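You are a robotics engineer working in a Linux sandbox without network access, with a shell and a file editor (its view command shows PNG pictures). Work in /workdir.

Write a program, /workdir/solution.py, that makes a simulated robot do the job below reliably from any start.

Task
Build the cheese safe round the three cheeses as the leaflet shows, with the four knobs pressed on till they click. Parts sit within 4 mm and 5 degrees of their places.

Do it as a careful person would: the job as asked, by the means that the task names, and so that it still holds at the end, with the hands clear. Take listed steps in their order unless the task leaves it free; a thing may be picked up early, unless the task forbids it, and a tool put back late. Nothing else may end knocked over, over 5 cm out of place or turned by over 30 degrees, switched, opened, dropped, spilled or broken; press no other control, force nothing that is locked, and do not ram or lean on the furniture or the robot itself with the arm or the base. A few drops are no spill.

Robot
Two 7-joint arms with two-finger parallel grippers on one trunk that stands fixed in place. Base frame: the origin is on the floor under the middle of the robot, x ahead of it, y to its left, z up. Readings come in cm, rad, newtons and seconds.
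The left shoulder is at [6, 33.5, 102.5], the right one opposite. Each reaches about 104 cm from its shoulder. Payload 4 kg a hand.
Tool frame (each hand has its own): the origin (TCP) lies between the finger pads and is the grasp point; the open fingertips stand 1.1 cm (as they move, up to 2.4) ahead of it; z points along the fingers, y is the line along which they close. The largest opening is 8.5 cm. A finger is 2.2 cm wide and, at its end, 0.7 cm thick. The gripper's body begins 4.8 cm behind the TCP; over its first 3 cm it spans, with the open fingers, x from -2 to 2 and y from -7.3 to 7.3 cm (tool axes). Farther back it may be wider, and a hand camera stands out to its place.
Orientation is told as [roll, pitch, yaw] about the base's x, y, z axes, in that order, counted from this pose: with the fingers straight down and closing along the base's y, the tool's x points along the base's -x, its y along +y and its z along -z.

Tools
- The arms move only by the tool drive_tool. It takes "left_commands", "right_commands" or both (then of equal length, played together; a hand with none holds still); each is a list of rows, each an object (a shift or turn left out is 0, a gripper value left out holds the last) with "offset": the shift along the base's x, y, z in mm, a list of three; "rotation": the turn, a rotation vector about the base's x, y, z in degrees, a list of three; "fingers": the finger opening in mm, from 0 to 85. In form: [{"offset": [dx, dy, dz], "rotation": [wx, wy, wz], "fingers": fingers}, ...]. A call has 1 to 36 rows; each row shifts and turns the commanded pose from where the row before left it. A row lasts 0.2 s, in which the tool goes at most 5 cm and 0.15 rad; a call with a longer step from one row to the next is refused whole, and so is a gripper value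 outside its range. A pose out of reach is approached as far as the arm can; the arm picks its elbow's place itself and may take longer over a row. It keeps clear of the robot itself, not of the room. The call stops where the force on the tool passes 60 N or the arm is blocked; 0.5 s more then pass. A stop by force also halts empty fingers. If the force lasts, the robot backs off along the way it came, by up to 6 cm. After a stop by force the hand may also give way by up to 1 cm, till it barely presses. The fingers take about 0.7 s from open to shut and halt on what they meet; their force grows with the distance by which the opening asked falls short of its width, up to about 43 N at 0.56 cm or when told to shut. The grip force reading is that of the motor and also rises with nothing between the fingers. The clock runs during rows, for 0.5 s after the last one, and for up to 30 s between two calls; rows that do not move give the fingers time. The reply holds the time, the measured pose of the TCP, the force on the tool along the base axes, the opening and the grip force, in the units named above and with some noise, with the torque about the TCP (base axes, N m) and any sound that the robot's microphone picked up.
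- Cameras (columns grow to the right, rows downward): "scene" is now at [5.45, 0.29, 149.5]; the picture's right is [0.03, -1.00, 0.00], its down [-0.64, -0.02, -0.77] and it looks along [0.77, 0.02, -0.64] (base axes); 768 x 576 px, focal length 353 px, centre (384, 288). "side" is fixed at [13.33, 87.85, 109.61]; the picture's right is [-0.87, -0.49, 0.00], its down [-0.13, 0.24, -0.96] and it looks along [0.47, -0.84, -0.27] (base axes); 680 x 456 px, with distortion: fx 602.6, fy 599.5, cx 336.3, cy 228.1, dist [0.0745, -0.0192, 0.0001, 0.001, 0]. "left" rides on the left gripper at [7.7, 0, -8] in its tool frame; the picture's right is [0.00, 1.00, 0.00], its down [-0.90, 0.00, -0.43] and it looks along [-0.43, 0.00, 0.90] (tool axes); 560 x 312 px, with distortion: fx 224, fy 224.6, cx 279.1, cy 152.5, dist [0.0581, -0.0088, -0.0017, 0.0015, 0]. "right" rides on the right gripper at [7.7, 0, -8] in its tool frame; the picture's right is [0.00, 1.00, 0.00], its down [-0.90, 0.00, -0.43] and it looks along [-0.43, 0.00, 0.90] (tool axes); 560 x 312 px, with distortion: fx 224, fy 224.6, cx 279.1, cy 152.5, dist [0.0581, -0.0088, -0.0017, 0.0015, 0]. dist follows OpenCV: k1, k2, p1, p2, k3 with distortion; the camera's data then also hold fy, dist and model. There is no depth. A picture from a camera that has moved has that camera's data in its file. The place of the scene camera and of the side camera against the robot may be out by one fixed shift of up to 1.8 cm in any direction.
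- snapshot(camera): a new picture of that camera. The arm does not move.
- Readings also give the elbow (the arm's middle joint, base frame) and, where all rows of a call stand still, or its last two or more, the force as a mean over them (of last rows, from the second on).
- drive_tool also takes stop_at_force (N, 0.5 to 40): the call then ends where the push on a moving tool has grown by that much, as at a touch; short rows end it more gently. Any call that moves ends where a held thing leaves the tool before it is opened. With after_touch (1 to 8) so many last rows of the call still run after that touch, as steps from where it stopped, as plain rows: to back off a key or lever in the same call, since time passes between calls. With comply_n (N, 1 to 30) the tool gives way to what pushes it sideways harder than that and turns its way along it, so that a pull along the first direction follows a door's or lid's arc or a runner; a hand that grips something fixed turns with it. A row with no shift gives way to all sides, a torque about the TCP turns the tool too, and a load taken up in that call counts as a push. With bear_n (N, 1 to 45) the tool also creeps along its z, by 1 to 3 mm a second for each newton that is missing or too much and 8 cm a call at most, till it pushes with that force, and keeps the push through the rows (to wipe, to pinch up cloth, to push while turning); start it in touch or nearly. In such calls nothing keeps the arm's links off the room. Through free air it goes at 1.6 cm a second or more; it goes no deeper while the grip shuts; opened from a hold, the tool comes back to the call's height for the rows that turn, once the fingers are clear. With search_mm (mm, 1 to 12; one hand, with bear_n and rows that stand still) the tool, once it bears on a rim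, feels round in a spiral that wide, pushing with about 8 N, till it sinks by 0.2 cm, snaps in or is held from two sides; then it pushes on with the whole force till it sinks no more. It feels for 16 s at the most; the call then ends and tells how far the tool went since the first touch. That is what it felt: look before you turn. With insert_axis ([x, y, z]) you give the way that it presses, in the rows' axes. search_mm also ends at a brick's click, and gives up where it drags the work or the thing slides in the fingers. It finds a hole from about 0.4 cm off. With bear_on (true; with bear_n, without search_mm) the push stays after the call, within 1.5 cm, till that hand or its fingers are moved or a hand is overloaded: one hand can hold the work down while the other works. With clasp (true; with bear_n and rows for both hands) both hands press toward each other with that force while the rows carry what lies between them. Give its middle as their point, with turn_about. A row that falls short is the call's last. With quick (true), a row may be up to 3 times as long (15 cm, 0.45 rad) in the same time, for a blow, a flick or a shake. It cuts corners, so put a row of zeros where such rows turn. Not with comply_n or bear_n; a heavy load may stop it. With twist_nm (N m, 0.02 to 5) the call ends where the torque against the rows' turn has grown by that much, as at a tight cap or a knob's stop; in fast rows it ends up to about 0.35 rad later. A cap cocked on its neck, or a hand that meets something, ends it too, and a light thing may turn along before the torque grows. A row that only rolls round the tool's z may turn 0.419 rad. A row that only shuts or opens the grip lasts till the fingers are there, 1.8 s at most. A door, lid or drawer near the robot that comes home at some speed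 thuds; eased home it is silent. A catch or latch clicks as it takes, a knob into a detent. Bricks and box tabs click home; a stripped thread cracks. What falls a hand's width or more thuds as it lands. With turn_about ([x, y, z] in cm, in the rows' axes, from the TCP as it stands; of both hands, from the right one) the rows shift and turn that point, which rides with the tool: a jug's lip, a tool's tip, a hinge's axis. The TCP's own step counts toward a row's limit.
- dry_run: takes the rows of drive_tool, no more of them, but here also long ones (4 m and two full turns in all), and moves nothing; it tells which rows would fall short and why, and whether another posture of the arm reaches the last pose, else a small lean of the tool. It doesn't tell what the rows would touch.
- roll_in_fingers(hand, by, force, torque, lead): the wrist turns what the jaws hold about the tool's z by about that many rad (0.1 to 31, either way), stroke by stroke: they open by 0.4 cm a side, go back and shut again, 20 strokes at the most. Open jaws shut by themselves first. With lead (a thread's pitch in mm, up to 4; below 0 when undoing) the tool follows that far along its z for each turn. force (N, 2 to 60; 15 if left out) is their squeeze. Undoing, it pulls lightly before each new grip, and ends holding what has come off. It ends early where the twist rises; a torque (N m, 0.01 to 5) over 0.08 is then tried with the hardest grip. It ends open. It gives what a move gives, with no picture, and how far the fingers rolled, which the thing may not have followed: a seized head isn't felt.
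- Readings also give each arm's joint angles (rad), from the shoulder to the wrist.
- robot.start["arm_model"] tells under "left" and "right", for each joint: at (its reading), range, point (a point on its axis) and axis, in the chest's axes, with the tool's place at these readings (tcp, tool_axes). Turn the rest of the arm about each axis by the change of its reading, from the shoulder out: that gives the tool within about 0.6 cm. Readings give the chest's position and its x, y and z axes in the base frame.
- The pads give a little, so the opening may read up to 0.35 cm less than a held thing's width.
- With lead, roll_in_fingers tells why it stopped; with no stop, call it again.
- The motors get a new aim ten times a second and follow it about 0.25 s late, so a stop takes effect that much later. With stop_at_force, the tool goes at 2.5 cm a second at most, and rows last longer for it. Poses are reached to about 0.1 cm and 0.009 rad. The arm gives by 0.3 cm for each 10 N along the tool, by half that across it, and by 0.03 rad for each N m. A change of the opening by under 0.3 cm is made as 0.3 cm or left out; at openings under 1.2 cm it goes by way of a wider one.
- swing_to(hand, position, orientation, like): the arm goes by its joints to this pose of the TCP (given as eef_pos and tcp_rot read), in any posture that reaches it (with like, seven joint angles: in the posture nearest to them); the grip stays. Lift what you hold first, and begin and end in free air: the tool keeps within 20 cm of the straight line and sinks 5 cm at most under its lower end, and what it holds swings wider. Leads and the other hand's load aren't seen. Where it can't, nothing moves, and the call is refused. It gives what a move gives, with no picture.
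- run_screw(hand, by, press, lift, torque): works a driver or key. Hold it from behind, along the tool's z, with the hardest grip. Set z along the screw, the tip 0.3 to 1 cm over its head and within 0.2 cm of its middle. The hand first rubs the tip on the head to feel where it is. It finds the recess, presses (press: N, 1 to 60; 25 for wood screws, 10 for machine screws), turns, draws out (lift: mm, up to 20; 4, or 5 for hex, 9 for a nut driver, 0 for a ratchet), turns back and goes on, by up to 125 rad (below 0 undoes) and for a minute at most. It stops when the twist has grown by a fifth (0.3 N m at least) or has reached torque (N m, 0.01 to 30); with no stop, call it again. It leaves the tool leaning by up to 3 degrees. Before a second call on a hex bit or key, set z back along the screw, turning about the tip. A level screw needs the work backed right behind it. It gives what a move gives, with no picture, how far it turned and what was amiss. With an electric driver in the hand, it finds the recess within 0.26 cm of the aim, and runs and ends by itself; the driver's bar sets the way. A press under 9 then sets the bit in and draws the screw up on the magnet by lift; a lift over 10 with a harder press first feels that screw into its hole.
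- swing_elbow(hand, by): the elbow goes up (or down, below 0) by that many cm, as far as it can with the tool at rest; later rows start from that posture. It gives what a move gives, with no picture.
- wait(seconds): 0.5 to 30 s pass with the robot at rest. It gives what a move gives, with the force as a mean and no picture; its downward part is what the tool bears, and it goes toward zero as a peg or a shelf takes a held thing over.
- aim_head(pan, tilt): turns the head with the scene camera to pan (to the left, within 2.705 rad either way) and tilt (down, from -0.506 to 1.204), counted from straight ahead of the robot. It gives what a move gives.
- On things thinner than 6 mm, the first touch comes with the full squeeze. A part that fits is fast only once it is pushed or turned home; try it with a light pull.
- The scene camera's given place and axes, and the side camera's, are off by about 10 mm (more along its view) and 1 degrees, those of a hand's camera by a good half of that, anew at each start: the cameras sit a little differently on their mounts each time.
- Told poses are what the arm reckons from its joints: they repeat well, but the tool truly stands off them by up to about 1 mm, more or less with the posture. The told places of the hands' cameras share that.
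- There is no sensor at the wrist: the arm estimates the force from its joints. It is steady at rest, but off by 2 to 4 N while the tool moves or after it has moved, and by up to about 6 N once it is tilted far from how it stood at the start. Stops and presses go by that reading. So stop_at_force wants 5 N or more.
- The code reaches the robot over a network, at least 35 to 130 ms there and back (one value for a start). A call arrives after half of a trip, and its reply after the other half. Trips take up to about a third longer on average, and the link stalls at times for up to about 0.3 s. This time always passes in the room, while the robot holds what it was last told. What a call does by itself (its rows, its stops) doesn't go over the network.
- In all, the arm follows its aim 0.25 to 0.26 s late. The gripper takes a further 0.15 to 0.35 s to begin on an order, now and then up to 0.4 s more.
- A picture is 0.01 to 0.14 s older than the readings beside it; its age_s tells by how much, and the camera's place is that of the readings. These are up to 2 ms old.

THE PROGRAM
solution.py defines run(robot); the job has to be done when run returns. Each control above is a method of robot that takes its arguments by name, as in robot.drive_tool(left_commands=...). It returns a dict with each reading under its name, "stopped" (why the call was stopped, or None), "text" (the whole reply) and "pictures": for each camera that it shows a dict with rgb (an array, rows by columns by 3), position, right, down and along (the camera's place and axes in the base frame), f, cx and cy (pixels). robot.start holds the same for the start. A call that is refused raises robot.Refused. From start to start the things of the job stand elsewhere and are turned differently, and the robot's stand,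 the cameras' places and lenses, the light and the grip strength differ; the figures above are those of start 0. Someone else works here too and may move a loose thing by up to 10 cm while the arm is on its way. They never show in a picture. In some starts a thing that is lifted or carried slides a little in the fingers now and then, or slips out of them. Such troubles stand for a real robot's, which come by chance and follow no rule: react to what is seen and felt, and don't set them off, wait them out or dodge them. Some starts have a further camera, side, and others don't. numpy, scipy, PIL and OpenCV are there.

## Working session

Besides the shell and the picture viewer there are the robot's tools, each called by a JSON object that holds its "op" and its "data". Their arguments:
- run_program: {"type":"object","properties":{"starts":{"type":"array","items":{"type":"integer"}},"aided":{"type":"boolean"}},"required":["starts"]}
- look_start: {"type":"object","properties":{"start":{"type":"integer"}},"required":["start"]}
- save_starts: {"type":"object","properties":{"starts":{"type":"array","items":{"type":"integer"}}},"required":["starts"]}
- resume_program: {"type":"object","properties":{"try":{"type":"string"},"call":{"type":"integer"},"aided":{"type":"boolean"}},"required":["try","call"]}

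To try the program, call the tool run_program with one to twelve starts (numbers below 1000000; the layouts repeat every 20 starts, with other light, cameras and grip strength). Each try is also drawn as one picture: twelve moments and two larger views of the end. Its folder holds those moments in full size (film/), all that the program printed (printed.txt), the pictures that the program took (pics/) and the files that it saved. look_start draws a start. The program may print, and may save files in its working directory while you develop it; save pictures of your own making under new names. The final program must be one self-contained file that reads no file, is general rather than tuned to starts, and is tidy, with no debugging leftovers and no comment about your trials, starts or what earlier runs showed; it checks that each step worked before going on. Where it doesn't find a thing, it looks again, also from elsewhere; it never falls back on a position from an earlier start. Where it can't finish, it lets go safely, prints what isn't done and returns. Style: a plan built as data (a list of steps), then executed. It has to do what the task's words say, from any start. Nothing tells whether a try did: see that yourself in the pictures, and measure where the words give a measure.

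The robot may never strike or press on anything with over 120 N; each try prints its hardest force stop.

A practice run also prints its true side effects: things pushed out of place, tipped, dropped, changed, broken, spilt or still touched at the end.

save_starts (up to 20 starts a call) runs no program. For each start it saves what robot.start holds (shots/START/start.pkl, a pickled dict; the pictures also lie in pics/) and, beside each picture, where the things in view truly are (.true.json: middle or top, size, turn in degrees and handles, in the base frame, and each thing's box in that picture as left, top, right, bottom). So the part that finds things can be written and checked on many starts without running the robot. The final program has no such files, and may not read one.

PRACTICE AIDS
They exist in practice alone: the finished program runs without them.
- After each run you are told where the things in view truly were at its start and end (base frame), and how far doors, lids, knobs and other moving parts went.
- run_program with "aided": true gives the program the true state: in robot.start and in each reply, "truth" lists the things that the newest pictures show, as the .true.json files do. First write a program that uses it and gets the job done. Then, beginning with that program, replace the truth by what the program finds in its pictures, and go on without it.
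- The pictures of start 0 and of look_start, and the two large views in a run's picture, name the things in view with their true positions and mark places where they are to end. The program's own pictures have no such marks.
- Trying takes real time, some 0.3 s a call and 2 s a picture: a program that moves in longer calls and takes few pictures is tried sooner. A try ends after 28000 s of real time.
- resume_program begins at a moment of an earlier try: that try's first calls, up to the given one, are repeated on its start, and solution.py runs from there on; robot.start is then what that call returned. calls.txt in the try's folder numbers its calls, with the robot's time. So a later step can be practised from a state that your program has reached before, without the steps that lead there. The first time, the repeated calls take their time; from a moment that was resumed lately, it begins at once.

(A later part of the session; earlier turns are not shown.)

```bash
cd /workdir/dev; cat src/d_vision.py src/e_arm.py
```

```text
# ---------------------------------------------------------------- seeing

EDGE_ERROR = 0.5    # pixels
FAINT_EDGE = 0.02   # change per pixel, as a share of the brightness
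BEARINGS = 12       # the edge directions that the search tells apart

# The bounds of log(red / green), log(green / blue) and log(brightness / that of the wood in view).
COLOURS = {"dark": ((-9, -9, -9), (9, 9, -0.7)),
           "oak": ((0.2, 0.33, -0.6), (0.45, 0.7, 0.3)),
           "walnut": ((0.19, 0.13, -2.6), (1.0, 0.9, -0.38)),
           "beech": ((0.08, 0.22, -0.7), (0.28, 0.55, 0.45)),
           "ivory": ((0.0, 0.04, 0.15), (0.13, 0.26, 1.0)),
           "green": ((-1.5, -0.1, -2.5), (-0.11, 1.5, 0.1)),
           "brass": ((0.0, 0.75, -1.3), (0.6, 9, 0.4)),
           "white": ((0.0, 0.0, 0.12), (0.12, 0.13, 1.0)),
           "cream": ((-0.03, 0.14, -0.03), (0.14, 0.42, 0.9)),
           "yellow": ((0.0, 0.55, -0.2), (0.36, 1.4, 0.7))}
TABLE_TONE = (0.215, 0.355)     # the first two of these for the table's wood, seen without a colour cast


def sample(image, pixels, outside=0):
    return cv2.remap(image, pixels.astype(np.float32), None, cv2.INTER_LINEAR, borderValue=(outside,) * 3)


def plain_tones(image):
    smooth = cv2.GaussianBlur(image.astype(np.float32), (0, 0), 0.6) + 4
    red, green, blue = np.log(smooth).transpose(2, 0, 1)
    return np.dstack([red - green, green - blue, np.log(smooth.mean(2))])


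def cast_of(image):
    """A camera's colour cast, from a picture in which the table is most of what is bright and yellowish."""
    tones = plain_tones(image).reshape(-1, 3)
    bright = tones[tones[:, 2] >= np.percentile(tones[:, 2], 40)]
    table = bright[bright[:, 1] >= np.percentile(bright[:, 1], (5, 95)).mean()]
    return np.percentile(table[:, :2], 40, axis=0) - TABLE_TONE


def without_cast(image, cast):
    """What is overexposed stays white."""
    gains = np.exp([-cast[0], 0, cast[1]])
    return np.minimum(image * gains / gains.min(), 255)


def tones_of(image):
    """Each pixel in the terms of COLOURS."""
    tones = plain_tones(image)
    wood = (tones[..., 0] > 0.08) & (tones[..., 1] > 0.28) & (tones[..., 2] > np.percentile(tones[..., 2], 30))
    tones[..., 2] -= min(np.median(tones[..., 2][wood]) if wood.any() else 5.0, 5.2)
    return tones


def edginess_of(image):
    """For each direction and pixel, how clearly an edge runs there, from 0 to 1."""
    smooth = cv2.GaussianBlur(image, (0, 0), 0.7)
    faint = 1.5 * FAINT_EDGE * (np.linalg.norm(cv2.blur(smooth, (5, 5)), axis=2) + 60)
    dx, dy = (cv2.Sobel(smooth, -1, k, 1 - k, scale=1 / 8) for k in (1, 0))
    xx, xy, yy = (cv2.GaussianBlur((a * b).sum(2), (0, 0), 0.8) for a, b in ((dx, dx), (dx, dy), (dy, dy)))
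    angles = np.arange(BEARINGS, dtype=np.float32)[:, None, None] * 2 * np.pi / BEARINGS
    return np.maximum((xx - yy) * np.cos(angles) + 2 * xy * np.sin(angles), 0) / (xx + yy + faint ** 2)


class View:
    """One picture and its camera. `blockers` are the (shape, pose) pairs that may hide things.

    Without a calibrated mount the view is rough: things may seem to stand higher or lower than they do.
    """

    def __init__(self, picture, mount=None, fingers=()):
        self.image = picture["rgb"].astype(np.float32)
        self.size = np.array(self.image.shape[1::-1])
        self.told = shift(*picture["position"])
        self.told[:3, :3] = np.array([picture["right"], picture["down"], picture["along"]]).T
        self.rough = mount is None
        self.camera = self.told if self.rough else self.told @ mount
        self.focal = np.array([picture["f"], picture.get("fy", picture["f"])])
        self.centre = np.array([picture["cx"], picture["cy"]])
        self.distortion = picture.get("dist", np.zeros(5))
        self.fingers = self.blockers = list(fingers)
        self.tones, self.edginess = tones_of(self.image), edginess_of(self.image)

    @property
    def eye(self):
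        return self.camera[:3, 3]

    def among(self, blockers):
        """The same view, with more things in it that may hide a shape."""
        view = copy.copy(self)
        view.blockers = self.blockers + list(blockers)
        return view

    def from_hand(self):
        """The same view in the frame of the tool that carries the camera."""
        view, (fingers, tool) = copy.copy(self), self.fingers[0]
        view.camera = inverse(tool) @ self.camera
        view.fingers = view.blockers = [(fingers, np.eye(4))]
        return view

    def project(self, points, camera=None):
        camera = self.camera if camera is None else camera
        local = (points - camera[:3, 3]) @ camera[:3, :3]
        depth = np.maximum(local[..., 2], 1e-3)
        x, y = local[..., 0] / depth, local[..., 1] / depth
        k1, k2, p1, p2, _ = self.distortion
        r2 = np.minimum(x * x + y * y, 3.0)
        swell = 1 + r2 * (k1 + k2 * r2)
        return np.stack([x * swell + 2 * p1 * x * y + p2 * (r2 + 2 * x * x),
                         y * swell + 2 * p2 * x * y + p1 * (r2 + 2 * y * y)], -1) * self.focal + self.centre

    def unhidden(self, shape, pose, points):
        """Which of a shape's own points neither it nor anything else hides."""
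        clear = ~shape.hides(apply(inverse(pose), self.eye), points, -0.02)
        for other, place in self.blockers:
            local = inverse(place)
            clear &= ~other.hides(apply(local, self.eye), apply(local @ pose, points), 0.12)
        return clear

    def edges(self, shape, pose):
        """The visible edge points of a shape, their pixels and the normals there."""
        points, directions = shape.edges(apply(inverse(pose), self.eye))
        pixels = self.project(apply(pose, points))
        run = self.project(apply(pose, points + 0.05 * directions)) - pixels
        keep = self.unhidden(shape, pose, points) & ((pixels > 3) & (pixels < self.size - 4)).all(1)
        return points[keep], pixels[keep], unit(run[keep]) @ np.array([[0, 1.0], [-1, 0]])

    def likeness(self, colour, points):
        """How well the picture has this colour at these points, from 0 to 1."""
        tones = sample(self.tones, self.project(points), outside=99)
        low, high = COLOURS[colour]
        beyond = (tones - np.clip(tones, low, high)) / (0.05, 0.07, 0.15)
        likeness = np.exp(-0.5 * (beyond ** 2).sum(-1))
        for shape, pose in self.fingers:
            alike, local = likeness > 0.05, inverse(pose)
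            likeness[alike] *= ~shape.hides(apply(local, self.eye), apply(local, points[alike]), 0)
        return likeness


class Marks:
    """Where the edges of a shape were found in a view, within `reach` pixels of a pose."""

    def __init__(self, view, shape, pose, reach):
        self.view = view
        self.points, pixels, self.normals = view.edges(shape, pose)
        self.tried = len(pixels)
        offsets, found = self.trace(pixels, reach) if self.tried else (np.zeros(0), np.zeros(0, bool))
        self.places = ((pixels * self.normals).sum(1) + offsets)[found]
        self.points, self.normals = self.points[found], self.normals[found]

    def trace(self, pixels, reach):
        steps = np.arange(-reach - 1.5, reach + 1.6, 0.5)
        across = pixels[:, None] + steps[:, None] * self.normals[:, None]
        sideways = self.normals[:, None, ::-1] * (1, -1)
        colours = sum(sample(self.view.image, across + k * sideways) for k in (-1, 0, 1)) / 3
        slope = np.linalg.norm(colours[:, 4:] - colours[:, :-4], axis=2) / 2
        before, here, after = slope[:, :-2], slope[:, 1:-1], slope[:, 2:]
        steps = steps[3:-3]
        crests = np.where((here >= before) & (here > after), here, 0)
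        chosen = (crests * np.exp(-(steps / reach) ** 2)).argmax(1)
        before, here, after, crest = (a[np.arange(len(chosen)), chosen] for a in (before, here, after, crests))
        between = 0.25 * (before - after) / np.minimum(before - 2 * here + after, -1e-6)
        brightness = np.linalg.norm(colours, axis=2).mean(1) + 60
        return steps[chosen] + np.clip(between, -0.5, 0.5), crest > FAINT_EDGE * brightness

    def errors(self, pose, camera=None):
        pixels = self.view.project(apply(pose, self.points), camera)
        return ((pixels * self.normals).sum(1) - self.places) / EDGE_ERROR


@dataclass
class Sighting:
    pose: np.ndarray
    support: float      # the share of the expected edges that were found


def best(sightings):
    return max(sightings, key=lambda seen: seen.support)


def fit(views, shape, pose, spread, pivot=None, reaches=(4, 3, 2, 2)):
    """Moves a shape onto the edges in the views, by about `spread` in the pivot's frame."""
    pivot = pose if pivot is None else pivot
    local = inverse(pivot) @ pose
    total = np.zeros(6)
    for reach in reaches:
        marks = [Marks(view, shape, pivot @ nudge(total) @ local, reach) for view in views]
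        errors = lambda six: np.concatenate([m.errors(pivot @ nudge(six) @ local) for m in marks])
        if sum(len(m.places) for m in marks) < 8:
            return Sighting(pose, 0.0)
        total = solve(errors, spread, start=total)
    support = np.exp(-errors(total) ** 2 / 4).sum() / sum(m.tried for m in marks)
    return Sighting(pivot @ nudge(total) @ local, support)


def best_fit(views, shape, poses, spread, pivot=None):
    """Fits from each pose, then from beside the best so far, which may have caught on the wrong edges."""
    seen = best(fit(views, shape, pose, spread, pivot) for pose in poses)
    for axis, sign in itertools.product((5, 0, 1, 2), (0.6, -0.6)):
        if spread[axis] > 0.15:
            about = seen.pose if pivot is None else pivot
            beside = about @ nudge(sign * np.eye(6)[axis] * spread) @ inverse(about) @ seen.pose
            other = fit(views, shape, beside, spread, pivot)
            seen = other if other.support > seen.support + 0.01 else seen
    return seen


def colour_match(view, shape, pose):
    def share(colour, points, present=True):
        likeness = view.likeness(colour, apply(pose, points)[None]).mean()
        return likeness if present else 1 - 0.5 * likeness

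    telltales = [0.5 + 0.5 * share(*patch) for patch in shape.telltales if view.unhidden(shape, pose, patch[1]).all()]
    return np.prod([share(*patch) for patch in shape.patches]) ** (1 / len(shape.patches)) * np.prod(telltales)


def in_frame(view, shape, pose):
    """The share of a shape's edges that lies inside the picture."""
    pixels = view.project(apply(pose, shape.edges(apply(inverse(pose), view.eye))[0]))
    return ((pixels > 3) & (pixels < view.size - 4)).all(1).mean()


def search(view, shape, centre, radius, attitudes, count):
    """The likeliest rough poses of a shape that rests in one of the attitudes near the centre."""
    distance = np.linalg.norm(view.eye - centre)
    step = 1.5 * distance / view.focal[0]
    inner = int(radius / step)
    rim = int(max(np.linalg.norm(points, axis=1).max() for _, points, _ in shape.patches) / step) + 1
    ticks = np.arange(-inner - rim, inner + rim + 1) * step
    grid = np.dstack(np.meshgrid(ticks, ticks, 0, indexing="ij")) + centre

    @cache
    def plan(colour, height):
        return view.likeness(colour, grid + (0, 0, height))

    span, found = 2 * inner + 1, []
    for attitude in attitudes:
        colours = 1
        for colour, points, present in shape.patches:
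            share = 0
            for x, y, z in apply(attitude, points):
                i, j = rim + round(x / step), rim + round(y / step)
                share += plan(colour, round(z, 1))[i:i + span, j:j + span] / len(points)
            colours *= np.maximum(share if present else 1 - 0.5 * share, 0) ** (1 / len(shape.patches))
        likely = colours > max(0.5, 0.7 * colours.max())
        places, colours = grid[rim:-rim, rim:-rim][likely], colours[likely]
        tiles = np.round((places - centre)[:, :2] / (0.25 * distance)) @ (1, 1000)
        for tile in np.unique(tiles):
            here = places[tiles == tile]
            scores = edge_match(view, shape, attitude, here) * colours[tiles == tile]
            found += [(scores[k], shift(*here[k]) @ attitude) for k in peaks(scores, here, count)]
    poses = []
    for score, pose in sorted(found, key=lambda entry: -entry[0]):
        if score > 0.1 and all(apart(pose, p) > 1 or np.trace(pose.T[:3, :3] @ p[:3, :3]) < 2.99 for p in poses):
            poses.append(pose)
            if len(poses) == count:
                break
    return poses


def edge_match(view, shape, attitude, places):
    """How well a shape's edges lie on the picture's, at each of some places near each other."""
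    points, _, normals = view.edges(shape, shift(*places.mean(0)) @ attitude)
    if len(points) < 8:
        return np.zeros(len(places))
    some = slice(None, None, len(points) // 70 + 1)
    pixels = view.project(places[:, None] + apply(attitude, points[some]))
    column, row = np.clip(pixels.round().astype(int), 0, view.size - 1).transpose(2, 0, 1)
    bearing = np.round(np.arctan2(normals[some, 1], normals[some, 0]) / np.pi * BEARINGS).astype(int) % BEARINGS
    return view.edginess[bearing, row, column].mean(1)


def peaks(scores, places, count):
    """The indices of the highest scores that lie apart from each other."""
    scores = scores.copy()
    while count and scores.max() > 0:
        top = scores.argmax()
        scores[np.linalg.norm(places - places[top], axis=1) < 1] = 0
        count -= 1
        yield top


def overlaps(shape, pose, others):
    """Whether a shape would stand in the place of one of the other (shape, pose) pairs."""
    points = apply(pose, np.concatenate([points for _, points, present in shape.patches if present]))
    return any(other.holds(apply(inverse(place), points), 0.35) for other, place in others)


def judge(view, kind, pose):
    """Fits a part that stands about there, and scores it by its edges and colours."""
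    shape = kind.shape
    seen = fit([view], shape, pose, kind.doubt, shift(*apply(pose, shape.patches[0][1]).mean(0)), (3, 2, 2))
    seen.support *= np.sqrt(colour_match(view, shape, seen.pose)) * min(1, in_frame(view, shape, seen.pose) / 0.85)
    return seen


def detect(view, kind, centre, radius, count=1, guesses=(), attitudes=None):
    """Searches, fits and ranks: the best distinct sightings of a kind of part."""
    attitudes = attitudes or kind.attitudes()
    poses = [*guesses, *search(view, kind.shape, np.asarray(centre, float), radius, attitudes, 8 * count + 12)]
    distinct = []
    for seen in sorted((judge(view, kind, pose) for pose in poses), key=lambda s: -s.support):
        if len(distinct) < count and not overlaps(kind.shape, seen.pose, [(kind.shape, s.pose) for s in distinct]):
            beside = [at_level(kind.handle(seen.pose), centre[2]) @ shift(*way)
                      for way in np.r_[circle(0.3, count=4), circle(0.7, count=4)]]
            distinct.append(best([seen] + [judge(view, kind, pose) for pose in beside]))
    return distinct


def calibrate(views, shape, poses):
    """How a hand's camera truly sits on its mount, and the pose of the level shape that the views show."""
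    marks = [Marks(view, shape, pose, 2) for view, pose in zip(views, poses)]
    guess = shift(*np.mean([pose[:2, 3] for pose in poses], 0), TABLE) @ turn(z=yaw_of(poses[0]))

    def errors(x):
        return np.concatenate([m.errors(shift(*x[12 + 3 * k:15 + 3 * k]) @ guess @ nudge(x[6:12]),
                                        m.view.told @ nudge(x[:6])) for k, m in enumerate(marks)])

    spread = np.array([0.6, 0.6, 1.2] + [0.7] * 3 + [2, 2, 0.05, 0, 0, 3] + [0.025] * (3 * len(views)))
    x = solve(errors, spread, start=solve(lambda x: errors(x) / 30, spread * 30), rounds=8)
    return nudge(x[:6]), guess @ nudge(x[6:12]), abs(x[12:]).max()


# ---------------------------------------------------------------- moving

DOWN = turn(x=180)          # fingers down, with the hand's camera on the far side
TOLD_ZERO = turn(y=180)     # the tool's axes where its orientation reads zero
HOME_JOINTS = [0, 0.3, 0, 1.5, 0, 1.35, 0]
WIDE = 8.5
LEG = 9                     # rows between two looks at the elbow


class Trouble(Exception):
    """Something did not work, and may be tried again."""


def hand_pose(position, heading=0.0, lean=0.0):
    """Fingers down, the camera toward the heading, and the camera's side raised by the lean."""
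    return shift(*position) @ turn(z=heading) @ turn(y=-lean) @ DOWN


def heading_of(pose):
    return yaw_of(pose @ DOWN)


class Link:
    """The robot and its newest readings."""

    def __init__(self, robot):
        self.robot, self.readings = robot, robot.start
        self.clicks = 0
        self.casts = {"scene": [], "left": [], "right": []}

    def call(self, tool, **arguments):
        try:
            self.readings = getattr(self.robot, tool)(**arguments)
        except self.robot.Refused as refusal:
            raise Trouble(f"{tool} was refused: {refusal}")
        self.clicks += any(sound in str(self.readings.get("heard")) for sound in ("snap", "click"))
        return self.readings

    def picture(self, camera):
        """A picture taken at rest, rid of the cast that the camera's first few, wide views have shown."""
        self.call("wait", seconds=0.5)
        picture, casts = self.robot.snapshot(camera=camera)["pictures"][camera], self.casts[camera]
        if len(casts) < 7:
            casts.append(cast_of(picture["rgb"]))
        return {**picture, "rgb": without_cast(picture["rgb"], np.median(casts, 0))}


class Arm:
    def __init__(self, link, side):
        self.link, self.side = link, side
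        self.outward = 1 if side == "left" else -1
        self.mount = None       # how its camera truly sits, once that is measured
        self.grip = None        # the opening and the force with which the fingers took what they hold
        model = link.robot.start["arm_model"][side]
        shoulder, elbow, wrist = np.array(model["point"])[[1, 3, 5]]
        self.shoulder = shoulder + link.readings["chest position"]
        self.upper, self.fore = np.linalg.norm(elbow - shoulder), np.linalg.norm(wrist - elbow)
        self.tool_length = np.linalg.norm(model["tcp"] - wrist)
        self.home = hand_pose(self.shoulder + (32, 8.5 * self.outward, 5.5))

    def reading(self, name):
        return self.link.readings[f"{self.side}_{name}"]

    @property
    def pose(self):
        pose = shift(*self.reading("eef_pos"))
        pose[:3, :3] = Rotation.from_euler("xyz", self.reading("tcp_rot")).as_matrix()
        return pose @ TOLD_ZERO

    def posture(self, pose):
        """The wrist and the elbow at its highest, counted from the shoulder, with the tool at this pose."""
        wrist = pose[:3, 3] - self.tool_length * pose[:3, 2] - self.shoulder
        span = np.linalg.norm(wrist)
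        to_elbow = min(self.upper, (span ** 2 + self.upper ** 2 - self.fore ** 2) / (2 * span))
        upward = unit(np.cross(wrist, np.cross((0, 0, 1), wrist)))
        return wrist, to_elbow * unit(wrist) + np.sqrt(self.upper ** 2 - to_elbow ** 2) * upward

    def slack(self, pose):
        """How far inside the arm's limits a pose lies, in about cm; below 0 it is out of reach."""
        wrist, elbow = self.posture(pose)
        span = np.linalg.norm(wrist)
        stretch = min(self.upper + self.fore - 1.3 - span, span - 26.5)
        if stretch < 0:
            return stretch
        bend = np.degrees(np.arccos(np.clip(unit(wrist - elbow) @ pose[:3, 2], -1, 1)))
        heading = heading_of(pose)
        twist = heading - np.degrees(np.arctan2(wrist[1], wrist[0]))
        return min(stretch, (114 - bend) / 4, (bend - 10) / 4, (155 - abs(twist)) / 8, (170 - abs(heading)) / 8)

    def sticks_out(self, pose):
        """How far the wrist stands out to the side, where a wall may be, beyond both the tool and a safe span."""
        wrist = self.posture(pose)[0]
        return self.outward * wrist[1] - max(20, self.outward * (pose[1, 3] - self.shoulder[1]) + 1)

    def within_reach(self, pose):
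        """The pose, drawn level toward the middle of the arm's range as far as it has to be."""
        way = (pose[:3, 3] - self.shoulder) * (1, 1, 0)
        inward = -unit(way) * np.sign(np.linalg.norm(way) - 45)
        tries = [shift(*inward * 0.5 * k) @ pose for k in range(50)]
        return next((p for p in tries if self.slack(p) >= 0), pose)

    def drive(self, rows, **options):
        """Runs the rows, and tells why they were stopped, if they were."""
        for first in range(0, len(rows), 36):
            reply = self.link.call("drive_tool", **{f"{self.side}_commands": rows[first:first + 36]}, **options)
            self.check_grip()
            if reply["stopped"]:
                return reply["stopped"]
        return None

    def check_grip(self):
        """A light grip's force is noisy, so only several low readings count as a loss."""
        if not self.grip:
            return
        width, force = self.grip
        for _ in range(4):
            if self.reading("width") > width - 0.3 and self.reading("grip_force") > 0.25 * force:
                return
            self.link.call("wait", seconds=0.5)
        self.grip = None
        raise Trouble(f"the {self.side} hand lost its part")

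    def rows(self, start, goal, pace):
        """A straight line on which the camera never swings round past the robot's side."""
        swing = heading_of(goal) - heading_of(start)
        tilt = rotation_vector(turn(z=-swing) @ goal @ inverse(start))
        way = goal[:3, 3] - start[:3, 3]
        count = int(max(np.linalg.norm(way) / pace, (abs(swing) + np.linalg.norm(tilt)) / min(8, 5 * pace))) + 1
        turns = [turn(z=swing * k / count) @ turn(*tilt * k / count) for k in range(count + 1)]
        return [{"offset": list(10 * way / count), "rotation": list(rotation_vector(b @ a.T))}
                for a, b in zip(turns, turns[1:])]

    def follow(self, goals, pace=4.0, **options):
        path = [self.pose, *goals]
        return self.drive([row for a, b in zip(path, path[1:]) for row in self.rows(a, b, pace)], **options)

    def go(self, goal, pace=4.0):
        """A straight move through free air. A stop for a part that is in fact still held doesn't end it."""
        for _ in range(10):
            rows = self.rows(self.pose, goal, pace)
            stopped = self.drive(rows[:LEG])
            if stopped and "held thing" not in stopped:
                break
            if pace > 2:
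                self.raise_elbow()
            if not stopped and len(rows) <= LEG:
                break
        miss = np.linalg.norm((goal - self.pose)[:3, 3])
        if stopped or miss > 1.2:
            raise Trouble(f"the {self.side} arm fell {miss:.1f} cm short ({stopped or 'out of reach'})")

    def raise_elbow(self):
        """Left to itself, the elbow drifts out to the side, where a wall may be."""
        off = self.posture(self.pose)[1] + self.shoulder - self.reading("elbow")
        if np.linalg.norm(off) > 10 and off[2] > 1:
            self.link.call("swing_elbow", hand=self.side, by=float(off[2]))

    def rise(self, height):
        """Straight up to the height, from whatever pose."""
        way = height - self.pose[2, 3]
        if way > 0:
            count = int(way / 3) + 1
            self.drive([{"offset": [0, 0, 10 * way / count]}] * count)

    def untwist(self):
        """An upper arm that has passed the upright may leave the shoulder turned round, with no room to move."""
        if abs(np.array(self.reading("joint angles"))[[0, 2]]).max() > 1.9:
            self.swing_home()

    def travel(self, goal, height):
        """Up to the height, across and down."""
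        self.untwist()
        start = self.pose
        if apart(start, goal) > 1.5 or abs(heading_of(goal) - heading_of(start)) > 8:
            if start[2, 3] < height - 0.3:
                self.go(self.within_reach(at_level(start, height)))
            if goal[2, 3] < height - 0.3:
                self.go(self.within_reach(at_level(goal, height)))
        self.go(goal)

    def settle(self, goal, point, tolerance=0.035):
        """Works off what friction in the joints leaves, till a point of the tool's is over its place."""
        for attempt in range(7):
            error = apply(goal, point) - apply(self.pose, point)
            tilt = rotation_vector(goal @ inverse(self.pose))
            if np.linalg.norm(error[:2]) < tolerance * (1 + attempt / 6) and np.linalg.norm(tilt) < 0.6:
                return
            tilt *= np.linalg.norm(tilt) > 0.3 and attempt < 3 or np.linalg.norm(tilt) >= 0.6
            error -= np.cross(np.radians(tilt), self.pose[:3, :3] @ point)
            self.drive([{"offset": list(10 * (0.9 if attempt == 0 else 0.6) * error), "rotation": list(0.8 * tilt)}])

    def feel(self, goals, force=8.0, pace=0.15):
        """Creeps through the goals, and tells whether something stopped the tool."""
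        return bool(self.follow(goals, pace, stop_at_force=force))

    def sink(self, goal, pace, force=8.0):
        """Feels its way down, on past stops that prove to be nothing, and tells how far it fell short."""
        for _ in range(3):
            before = self.pose[2, 3]
            stopped = self.feel([goal], force, pace)
            if not stopped or self.pose[2, 3] < goal[2, 3] + 0.3 or before - self.pose[2, 3] < 0.1:
                break
        return self.pose[2, 3] - goal[2, 3]

    def press(self, touch, most=38):
        """Presses straight down at a pose, harder and harder, and tells whether something clicked.

        The arm gives under the load and would slide off, so each step also steers back over the spot.
        """
        def step(down, count, steer):
            self.drive([{"offset": [*(steer * (touch - self.pose)[:2, 3]), -down]}] * count)

        self.go(shift(z=0.6) @ touch, 1.5)
        self.settle(shift(z=0.6) @ touch, (0, 0, pad_reach(0)), 0.08)
        clicks, rest = self.link.clicks, self.reading("force")[2]
        for _ in range(25):
            step(1.5, 2, 3)
            too_far = self.reading("force")[2] - rest > most or self.pose[2, 3] < touch[2, 3] - 0.7
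            if self.link.clicks > clicks or too_far:
                break
        for _ in range(25):
            if self.pose[2, 3] > touch[2, 3] + 0.3:
                break
            step(-2.5, 3, 2)
        self.rise(touch[2, 3] + 3)
        return self.link.clicks > clicks

    def fingers(self, opening):
        self.grip = None
        self.drive([{"fingers": 10 * float(np.clip(opening, 0, WIDE))}])

    def squeeze(self, opening):
        """Closes to the opening, and tells the mean force of the grip."""
        self.fingers(opening)
        return np.mean([self.link.call("wait", seconds=0.5)[f"{self.side}_grip_force"] for _ in range(3)])

    def take(self, width, give):
        """Shuts the fingers on something of about this width, and tells whether it is there."""
        force = self.squeeze(0)
        if abs(self.reading("width") - width) < give:
            self.grip = self.reading("width"), force
        return bool(self.grip)

    def take_softly(self, width, enough):
        """Closes a hair farther each time till the pads press hard enough; jaws that stall would bite."""
        opening = width - 0.075
        for attempt in range(20):
            force = self.squeeze(opening)
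            if force > enough * (1 - 0.02 * attempt):
                self.grip = self.reading("width"), force
                break
            self.fingers(width + 0.7)
            opening -= 0.01 if force > 0.25 else 0.02
        return bool(self.grip)

    def swing_home(self):
        self.rise(self.home[2, 3] - 3)
        self.link.call("swing_to", hand=self.side, position=list(self.home[:3, 3]), like=HOME_JOINTS,
                       orientation=list(Rotation.from_matrix((self.home @ TOLD_ZERO)[:3, :3]).as_euler("xyz")))

    def looking_at(self, point, heading, lean, distance):
        """The pose that shows a point in the middle of the picture, under the fingertips."""
        pose = hand_pose(point, heading, lean)
        return self.within_reach(pose @ shift(*-(np.array([7.7, 0, -8]) + distance * unit(np.array([-0.33, 0, 1])))))

    def view(self):
        picture = self.link.picture(self.side)
        self.check_grip()
        return View(picture, self.mount, [(finger_shape(self.reading("width")), self.pose)])
```

```bash
cd /workdir/dev; sed -n 1,430p src/f_job.py
```

```text
# ---------------------------------------------------------------- keeping track of things

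CLEAR = TABLE + 17.5        # nothing of the job stands higher
SAFE_SEEN = 0.55            # the support that the safe needs, as many straight edges resemble it

# Heading, lean, shift to the side and distance of the views of the floor that show how a hand's camera sits.
CALIBRATION_STANDS = ((-100, 0, 0, 23), (-50, 20, 0, 23), (0, 0, 12, 27), (0, 0, -12, 27), (10, 30, 0, 23),
                      (60, -10, 0, 23), (100, 10, 10, 27), (100, 10, -10, 27))


def aligned(pose, like, period):
    """Of the poses that look the same, the one turned most nearly like another."""
    off = yaw_of(pose) - yaw_of(like)
    return pose @ turn(z=(wrap(off, period) if period else 0) - off)


def shows_hole(view, place):
    """Whether a knob that stands about there has a dark hole in its top."""
    pose = fit([view], UPTURNED_KNOB.shape, place, UPTURNED_KNOB.doubt).pose
    top = at_height(np.r_[[(0, 0)], circle(0.8, count=8)], KNOB.shape.height)
    middle, *rim = sample(view.tones, view.project(apply(pose, top))[None])[0, :, 2]
    return middle < np.median(rim) - 0.55


def attitude_of(views, place):
    """Which way up a knob is, and its sighting. It may roll a little from one view to the next."""
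    disc = np.concatenate([circle(radius, count=int(30 * radius)) for radius in np.arange(0.1, 2, 0.2)])
    points = apply(place, at_height(disc, 1))
    brass = np.mean([view.likeness("brass", points[None])[0] for view in views], 0)
    place = shift(*np.average(points, 0, brass ** 4 + 1e-6)[:2], place[2, 3])
    upturned = np.mean([shows_hole(view, place) for view in views]) > 0.5
    options = [(kind, [fit([view], kind.shape, place @ attitude, kind.doubt * (1, 1, 0, 1, 1, 0.5)) for view in views])
               for kind in ([UPTURNED_KNOB] if upturned else [KNOB, LYING_KNOB]) for attitude in kind.attitudes()]
    kind, sightings = max(options, key=lambda option: sum(seen.support for seen in option[1]))
    return kind, best_fit(views, kind.shape, [best(sightings).pose], kind.doubt * (1, 1, 2, 1, 1, 1))


def toward_wax(view, pose):
    """A gouda's pose with x toward its wax, or None if the view shows too little of either end to tell."""
    eye = apply(inverse(pose), view.eye)
    side = np.sign(eye[0])
    end = np.array([(2.3 * side, y, z) for y in (-0.6, 0.6) for z in (1.1, 1.5)])
    sight = eye - end.mean(0)
    pixels_high = GOUDA.shape.height * view.focal[0] * side * sight[0] / (sight @ sight)
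    if pixels_high < 8 or not view.unhidden(GOUDA.shape, pose, end).all():
        return None
    reddish, yellowish, _ = sample(view.tones, view.project(apply(pose, end))[None])[0].mean(0)
    waxed = reddish - yellowish > 0.1
    return pose @ turn(z=0 if waxed == (side > 0) else 180)


@dataclass(eq=False)
class Part:
    kind: Kind
    pose: np.ndarray        # in the base frame while it is loose, in the floor's once it is built in
    ground: float = TRAY    # the height of what it stands on while it is loose
    barred: tuple = ()      # headings at which the fingers met something beside it
    unsure: bool = False    # whether it takes a closer look to tell which way up or round it is


class Workplace:
    """The arms, and what their cameras have shown of the safe and the parts."""

    def __init__(self, robot):
        self.link = Link(robot)
        self.arms = {side: Arm(self.link, side) for side in ("left", "right")}
        self.floor = self.rack = None
        self.loose = []
        self.built = {}         # by the name of the seat
        self.knob_fell = False
        self.rounds = 0         # of looking, so that each is from other sides than the last

    def bodies(self, without=()):
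        """The (shape, pose) pairs of all known parts but the floor."""
        return ([(p.kind.shape, p.pose) for p in self.loose if p not in without] +
                [(p.kind.shape, self.floor @ p.pose) for p in self.built.values() if p not in without])

    def missing(self, kind):
        return kind.count - sum(p.kind.name == kind.name for p in [*self.loose, *self.built.values()])

    def is_free(self, tool, opening, margin, without=()):
        """Whether the hand can be there without meeting a part, the rack or the table."""
        points = apply(tool, hand_points(opening))
        obstacles = self.bodies(without) + [(RACK, self.rack)] * (self.rack is not None and RACK not in without)
        return points[:, 2].min() > TABLE + 0.1 and not any(
            shape.holds(apply(inverse(pose), points[points[:, 2] < pose[2, 3] + shape.height + 1]), margin)
            for shape, pose in obstacles if apart(pose, tool) < 30)

    def use(self, side):
        """Sends the other arm home, out of the way."""
        for arm in self.arms.values():
            if arm.side != side and apart(arm.pose, arm.home) > 2:
                arm.travel(arm.home, CLEAR + 5)
        return self.arms.get(side)

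    # ---- in one view

    def see_part(self, view, part):
        """A close search for a part, round where it is thought to be."""
        guess = at_level(part.kind.handle(part.pose), part.ground)
        attitudes = [turn(z=yaw_of(guess))] if part.kind.fallen else None
        found = detect(view, part.kind, guess[:3, 3], 1.8, 1, part.kind.around(guess), attitudes)
        return [Sighting(aligned(seen.pose, guess, part.kind.period), seen.support)
                for seen in found if seen.support > part.kind.evidence]

    def recognise(self, view, kind, centre, radius):
        """Sightings of parts of a kind near the centre, other than the known ones."""
        view = view.among(self.bodies())
        return [seen for rough in detect(view, kind, (*centre[:2], TRAY), radius, kind.count) if rough.support > 0.3
                for seen in self.see_part(view, Part(kind, rough.pose))]

    def safe_in(self, view):
        """The shape of the safe's frame, and the view with all else that may hide it."""
        frame = [p for p in self.built.values() if p.kind in (POST, ROOF)]
        shape = Assembly([(FLOOR.shape, np.eye(4))] + [(p.kind.shape, p.pose) for p in frame])
        return shape, view.among(self.bodies(frame))

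    def true_camera(self, view):
        """A view's camera, turned so that it shows the safe where that is known to stand."""
        shape, view = self.safe_in(view)
        seen = best_fit([view], shape, [self.floor], [0.03, 0.03, 0.1, 0.4, 0.4, 0.4], view.camera)
        return self.floor @ inverse(seen.pose) @ view.camera if seen.support > SAFE_SEEN else view.camera

    def see_safe(self, view, radius=0.0):
        """Brings the floor's pose up to date from a view, and returns the sighting if there is one."""
        shape, view = self.safe_in(view)
        starts = [self.floor]
        for height in (0, -1.3, 1.3) if view.rough else (0,) if radius else ():
            starts += search(view, shape, self.floor[:3, 3] + (0, 0, height), radius,
                             FLOOR.attitudes(yaw_of(self.floor)), 5)
        seen = best_fit([view], shape, starts, [0.4, 0.4, 0.8 if view.rough else 0.03, 0, 0, 1.5])
        if seen.support > (SEEN if view.rough else SAFE_SEEN):
            self.floor = at_level(seen.pose, TABLE)
            return seen
        return None

    def note_rack(self):
        """The rack lies under the row of posts, with the panes behind it."""
        posts = np.array([p.pose[:2, 3] for p in self.loose if p.kind is POST])
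        panes = np.array([p.pose[:2, 3] for p in self.loose if p.kind is PANEL])
        across = np.linalg.svd(posts - posts.mean(0))[2][1]
        back = across * np.sign(across @ (panes.mean(0) - posts.mean(0)))
        self.rack = shift(*posts.mean(0), TRAY) @ turn(z=np.degrees(np.arctan2(back[1], back[0])))

    def see_rack(self, view):
        """Brings the pose of the rack, which may slide with its tray, up to date from a view."""
        starts = [self.rack] + search(view, RACK, self.rack[:3, 3], 2.5, [turn(z=yaw_of(self.rack))], 3)
        seen = best_fit([view], RACK, starts, [0.4, 0.4, 0, 0, 0, 1.5])
        if seen.support > SAFE_SEEN:
            self.rack = seen.pose

    def hints(self, kinds):
        """The (kind, sighting) pairs in which the head's camera sees parts of these kinds, the likeliest first."""
        view = View(self.link.picture("scene"))
        found = [(kind, seen) for kind in kinds
                 for seen in detect(view, kind, (60, 0, TABLE if kind is FLOOR else TRAY), 60, kind.count + 1)]
        return [(kind, seen) for kind, seen in sorted(found, key=lambda hint: -hint[1].support) if seen.support > 0.3]

    def room_in_front(self):
        """How far the head's camera sees bare table in front of the floor."""
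        self.use(None)
        view = View(self.link.picture("scene"))
        found = detect(view, FLOOR, self.floor[:3, 3], 5)
        if not found:
            raise Trouble("the head's camera does not show the floor")
        ways = np.arange(1.5, 25, 0.5)
        strips = np.dstack(np.meshgrid(-9.5 - ways, np.linspace(-10, 10, 11), 0, indexing="ij"))
        tones = sample(view.tones, view.project(apply(aligned(found[0].pose, self.floor, FLOOR.period), strips)))
        warmth, light = tones[..., :2].sum(2), tones[..., 2] - np.median(tones[:4, :, 2])
        other = (warmth < 0.12) | (light < -0.6) | (warmth < np.median(warmth[:4]) - 0.14) & (light < -0.15)
        return min(ways[other.any(1)], default=ways[-1])

    # ---- from several sides

    def views_from(self, arm, stands, lowest=CLEAR + 2):
        """Views from those of the stands that the arm reaches, each raised clear of what is under it."""
        for stand in stands:
            stand = at_level(stand, max(stand[2, 3], lowest if self.is_free(stand, WIDE, 2) else CLEAR + 2))
            if arm.slack(stand) >= 0:
                arm.travel(stand, CLEAR + 3)
                yield arm.view()

    def views_of(self, arm, point, distance, lowest=CLEAR + 2, lean=10):
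        """Views of a point from above, from several sides in turn."""
        self.rounds += 1
        headings = arm.outward * (np.array([-75, 0, 70]) + 15 * np.sin(2.0 * self.rounds))
        yield from self.views_from(arm, [arm.looking_at(point, h, lean, distance) for h in headings], lowest)

    def lookouts(self, arm, places):
        """Views of the places from high up, then of the rest of the table."""
        sweep = [shift(x, arm.outward * y, TABLE) for y in (5, 35) for x in (42, 62)]
        visited = []
        for place in itertools.chain(places, sweep):
            if all(apart(place, other) > 6 for other in visited):
                visited.append(place)
                for view in self.views_of(arm, (*place[:2, 3], max(place[2, 3], TRAY + 3)), 31):
                    yield view, place

    def find_floor(self):
        self.use(None)
        places = [seen.pose for _, seen in self.hints([FLOOR])] if self.floor is None else [self.floor]
        for view, place in self.lookouts(self.arms["right"], places):
            known, self.floor = self.floor, shift(*place[:3, 3]) if self.floor is None else self.floor
            if self.see_safe(view, 20):
                return
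            self.floor = known
        raise Trouble("the floor was not found")

    def calibrate_camera(self, side):
        arm = self.use(side)
        views, poses = [], []
        for inward, lean, aside, distance in CALIBRATION_STANDS:
            middle, heading = apply(self.floor, (0, 0, FLOOR_HEIGHT)), -inward * arm.outward
            spot = middle + apply(turn(z=heading), (0, aside, 0))
            arm.travel(arm.looking_at(spot, heading, lean, distance), CLEAR + 1)
            view = arm.view()
            seen = self.see_safe(view, 12)
            if not seen:
                continue
            if apart(shift(*middle), self.floor) > 3:
                views, poses = [], []
            views.append(view)
            poses.append(fit([view], FLOOR.shape, seen.pose, [1, 1, 1, 1, 1, 2]).pose)
        if len(views) < 6:
            raise Trouble("the floor was not seen from enough sides")
        mount, floor, unexplained = calibrate(views, FLOOR.shape, poses)
        if unexplained > 0.25:
            raise Trouble("the views of the floor disagree")
        arm.mount, self.floor = mount, at_level(floor, TABLE)

    def agreement(self, views, kind, pose):
        """How well the two best views bear out a sighting; 0 unless both do."""
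        guess = at_level(kind.handle(pose), TRAY)
        again = [judge(view.among(self.bodies()), kind, guess) for view in views]
        supports = sorted(seen.support for seen in again if apart(kind.handle(seen.pose), guess) < 0.9)[-2:]
        return sum(supports) if len(supports) == 2 and supports[0] > kind.evidence else 0

    def unclaimed(self, kind, pose):
        """Whether a sighting could be of a part that is still missing."""
        return self.missing(kind) and not overlaps(kind.shape, pose, self.bodies())

    def follow_up(self, leads):
        """The places of the (kind, sighting) pairs that still need a look, the likeliest first, as the list grows."""
        followed = []
        for _ in range(8):
            fresh = [(kind, seen) for kind, seen in leads if self.unclaimed(kind, seen.pose)
                     and all(apart(seen.pose, other) > 6 for other in followed)]
            if fresh:
                kind, seen = max(fresh, key=lambda lead: lead[1].support)
                followed.append(seen.pose)
                yield kind.handle(seen.pose)

    def take_stock(self, side, places=()):
        """Finds all loose parts of one hand's afresh."""
        self.use(None)
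        self.loose = [p for p in self.loose if p.kind.hand != side]
        kinds = [kind for kind in PARTS if kind.hand == side and self.missing(kind)]
        leads = [(kind, seen) for kind, seen in self.hints(kinds) if apart(seen.pose, self.floor) > 14]
        near = [seen.pose[:3, 3] for _, seen in leads if apart(seen.pose, leads[0][1].pose) < 28]
        middle = [shift(*(np.min(near, 0) + np.max(near, 0)) / 2)] if near else []
        views, rough = [], len(leads)
        for view, place in self.lookouts(self.arms[side], itertools.chain(places, middle, self.follow_up(leads))):
            views.append(view)
            for kind in filter(self.missing, kinds):
                leads += [(kind, seen) for seen in self.recognise(view, kind, place[:3, 3], 24)]
                ranked = [Sighting(seen.pose, self.agreement(views[-3:], kind, seen.pose))
                          for other, seen in leads[rough:] if other is kind and self.unclaimed(kind, seen.pose)]
                for seen in sorted(ranked, key=lambda s: -s.support):
                    if seen.support and self.unclaimed(kind, seen.pose):
                        unsure = kind is GOUDA or kind is KNOB and self.knob_fell
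                        self.loose.append(Part(kind, seen.pose, unsure=unsure))
            if not any(self.missing(kind) for kind in kinds):
                return
        raise Trouble("not found: " + ", ".join(kind.name for kind in kinds if self.missing(kind)))

    def see_attitude(self, knob):
        """A knob as it has come to rest, seen from close by; None if it isn't there."""
        arm, place = self.use(KNOB.hand), shift(*knob.pose[:2, 3], knob.ground)
        arm.fingers(WIDE)
        views = [view.among(self.bodies([knob])) for view in self.views_of(arm, apply(place, (0, 0, 1)), 17, TRAY, -15)]
        if not views:
            return None
        kind, seen = attitude_of(views, place)
        return Part(kind, seen.pose, knob.ground) if seen.support > SEEN else None

    def see_wax(self, gouda, place):
        """The gouda that stands at a place, turned as a slanting view shows its wax; None if no view does."""
        arm, rough = self.use(GOUDA.hand), Part(GOUDA, place, place[2, 3])
        arm.fingers(WIDE)
        stands = [arm.looking_at(apply(place, (beyond, 0, 1.3)), wrap(yaw_of(place) + across), 10, 27)
                  for beyond in (20, -20) for across in (90, -90)]
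        for view in self.views_from(arm, sorted(stands, key=arm.slack, reverse=True)):
            view = view.among(self.bodies([gouda]))
            for seen in self.see_part(view, rough):
                pose = toward_wax(view, seen.pose)
                if pose is not None:
                    return replace(rough, pose=pose)
        return None

    def survey(self, part):
        """Finds out which way up or round a loose part is. One that isn't there is forgotten."""
        seen = self.see_wax(part, at_level(part.pose, part.ground)) if part.kind is GOUDA else self.see_attitude(part)
        self.loose = [other for other in self.loose + [seen] if other and other is not part]


# ---------------------------------------------------------------- building

TIP_UP = 72     # a fallen knob that is turned so far settles on its next face


@dataclass
class Grasp:
    name: str               # of the seat that the part is taken for
    part: Part
    grip: np.ndarray        # the tool in the part's frame
    seat: np.ndarray        # where the part is to go, in the floor's frame
    purpose: str = "seat"   # or for a knob, which then goes to a free place first: "tip up" or "move"
    pitch: float = 0.0      # how far the hand leans off a thin part's plane to reach it
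    cost: float = 0.0
    in_hand: np.ndarray = None  # the part in the tool's frame, once it is held
    as_taken: np.ndarray = None

    @property
    def kind(self):
        return self.part.kind

    @property
    def tool(self):
        """The tool as it takes the part, which it draws upright."""
        return self.kind.handle(self.part.pose) @ turn(y=self.pitch) @ shift(z=-self.kind.hold) @ self.grip

    @property
    def pads(self):
        """The middle of the pads' hold, in the tool's frame."""
        return shift(z=pad_reach(self.kind.width) - self.kind.bite)

    def seen_in(self, views):
        """The held part's pose in the tool's frame, as the hand's own views show it; it may have slid."""
        kind, turns = self.kind, self.kind.period > 0
        down = -views[-1].fingers[0][1][2, :3]
        drops = (0,) if kind.soft else np.arange(0, kind.reach_over - 0.3, 0.35)
        slid = [shift(*drop * down) @ shift(way) @ self.as_taken for drop in drops for way in (0, 0.4, -0.4, 0.8, -0.8)]
        spread = [0.2, 0.04, 0 if kind.soft else 0.12, 0.3, 1.0 * turns, 0.3 * turns]
        views = [view.from_hand() for view in views]
        still, *others = [fit(views, kind.shape, pose, spread, self.pads) for pose in [self.in_hand] + slid]
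        seen = best(others) if best(others).support > still.support + 0.05 else still
        if np.linalg.norm((seen.pose - self.as_taken)[:3, 3]) > 2:     # held by its very top, it may lean
            seen = best_fit(views, kind.shape, [seen.pose], [0.2, 0.1, 0.12, 4, 4, 1], self.pads)
        return seen.pose if seen.support > 0.3 else self.in_hand

    def seen_from_side(self, view, tool):
        """The same for a pane, from a view of its face. It may also have swung when a corner of it caught.

        What is within the error of the other arm's camera does not count as a change.
        """
        pads, pane = tool @ self.pads, tool @ self.in_hand
        starts = [pads @ turn(y=angle) @ shift(way) @ inverse(pads) @ shift(z=-drop) @ pane
                  for angle in range(-40, 41, 5) for way in (0, 1.2, -1.2) for drop in (0, 0.7)]
        seen = best_fit([view], self.kind.face, starts, [0.8, 0.05, 0.6, 0, 3, 0], pads)
        if seen.support < SEEN:
            return self.in_hand
        change = inverse(pads) @ seen.pose @ inverse(pane) @ pads
        along_it, down, swing = change[0, 3], change[2, 3], rotation_vector(change)[1]
        change = shift(along_it * (abs(along_it) > 0.4), 0, down * (abs(down) > 0.3))
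        change = change @ turn(y=swing * (abs(swing) > 1.5))
        return self.pads @ change @ inverse(self.pads) @ self.in_hand

    def has_moved_to(self, in_hand):
        return np.linalg.norm((in_hand - self.in_hand)[:3, 3]) > 0.35


class Job(Workplace):
    def __init__(self, robot):
        super().__init__(robot)
        self.held = None        # a grasp
        self.vacant = {}        # by name of a kind: where the first part of it was taken from
        self.clicks_before = 0  # as the newest part came to the safe

    def get_ready(self):
        for arm in sorted(self.arms.values(), key=lambda arm: -arm.outward * arm.pose[1, 3]):
            arm.swing_home()
            arm.fingers(WIDE)
        self.link.call("aim_head", pan=0.0, tilt=0.95)

    # ---- bringing the floor within reach

    def is_handy(self, floor, most_lean):
        """Whether the arms reach every seat on a floor that stands there."""
        def reaches(kind, seat, grip):
            low, arm = floor @ seat @ grip, self.arms[kind.hand]
            return min(arm.slack(low), arm.slack(at_level(low, CLEAR - 1.5 + grip[2, 3]))) >= 1

        return all(any(reaches(kind, seat, kind.grip(heading, lean))
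                       for lean in LEANS if lean <= most_lean for heading in kind.headings)
                   for kind, seat in SEATS.values())

    def draw_floor_near(self):
        """Slides the bare floor toward the robot as long as the arms can't work over it and there is room."""
        for _ in range(4):
            if self.built or self.is_handy(self.floor, 20):
                return
            ways = np.arange(0, self.room_in_front() - 2, 0.5)
            if len(ways) < 3:
                return
            self.pull_floor(next((way for way in ways if self.is_handy(self.floor @ shift(-way), 15)), ways[-1]))

    def pull_floor(self, way):
        """Pulls with two fingertips behind the floor, if it is still there, and looks where it has got to."""
        arm, start = self.arms["right"], self.floor
        tips = [start @ hand_pose((11.9, 0, 1.3), 0, lean) @ shift(z=-pad_reach(WIDE)) for lean in range(15, 50, 5)]
        behind = next((pose for pose in tips if arm.slack(shift(z=4) @ pose) > 0), tips[-1])
        arm.fingers(WIDE)
        arm.travel(shift(z=4) @ behind, CLEAR)
        if not arm.feel([behind], 12, 0.5):
            arm.feel([start @ shift(-way - 1.5) @ inverse(start) @ behind], 25, 0.5)
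        arm.go(start @ shift(0.6, 0, 4) @ inverse(start) @ arm.pose)
        self.floor = start @ shift(-way)
        arm.travel(arm.looking_at(self.floor[:3, 3], 0, 10, 28), CLEAR)
        if not self.see_safe(arm.view(), 12):
            self.find_floor()

    # ---- taking a part

    def carry_height(self, grip):
        """The least height of the tool at which a part clears all others."""
        tallest = max([TABLE + 15] + [pose[2, 3] + shape.height for shape, pose in self.bodies()])
        return tallest + 0.8 + grip[2, 3]

    def reach(self, grasp, leaving):
```

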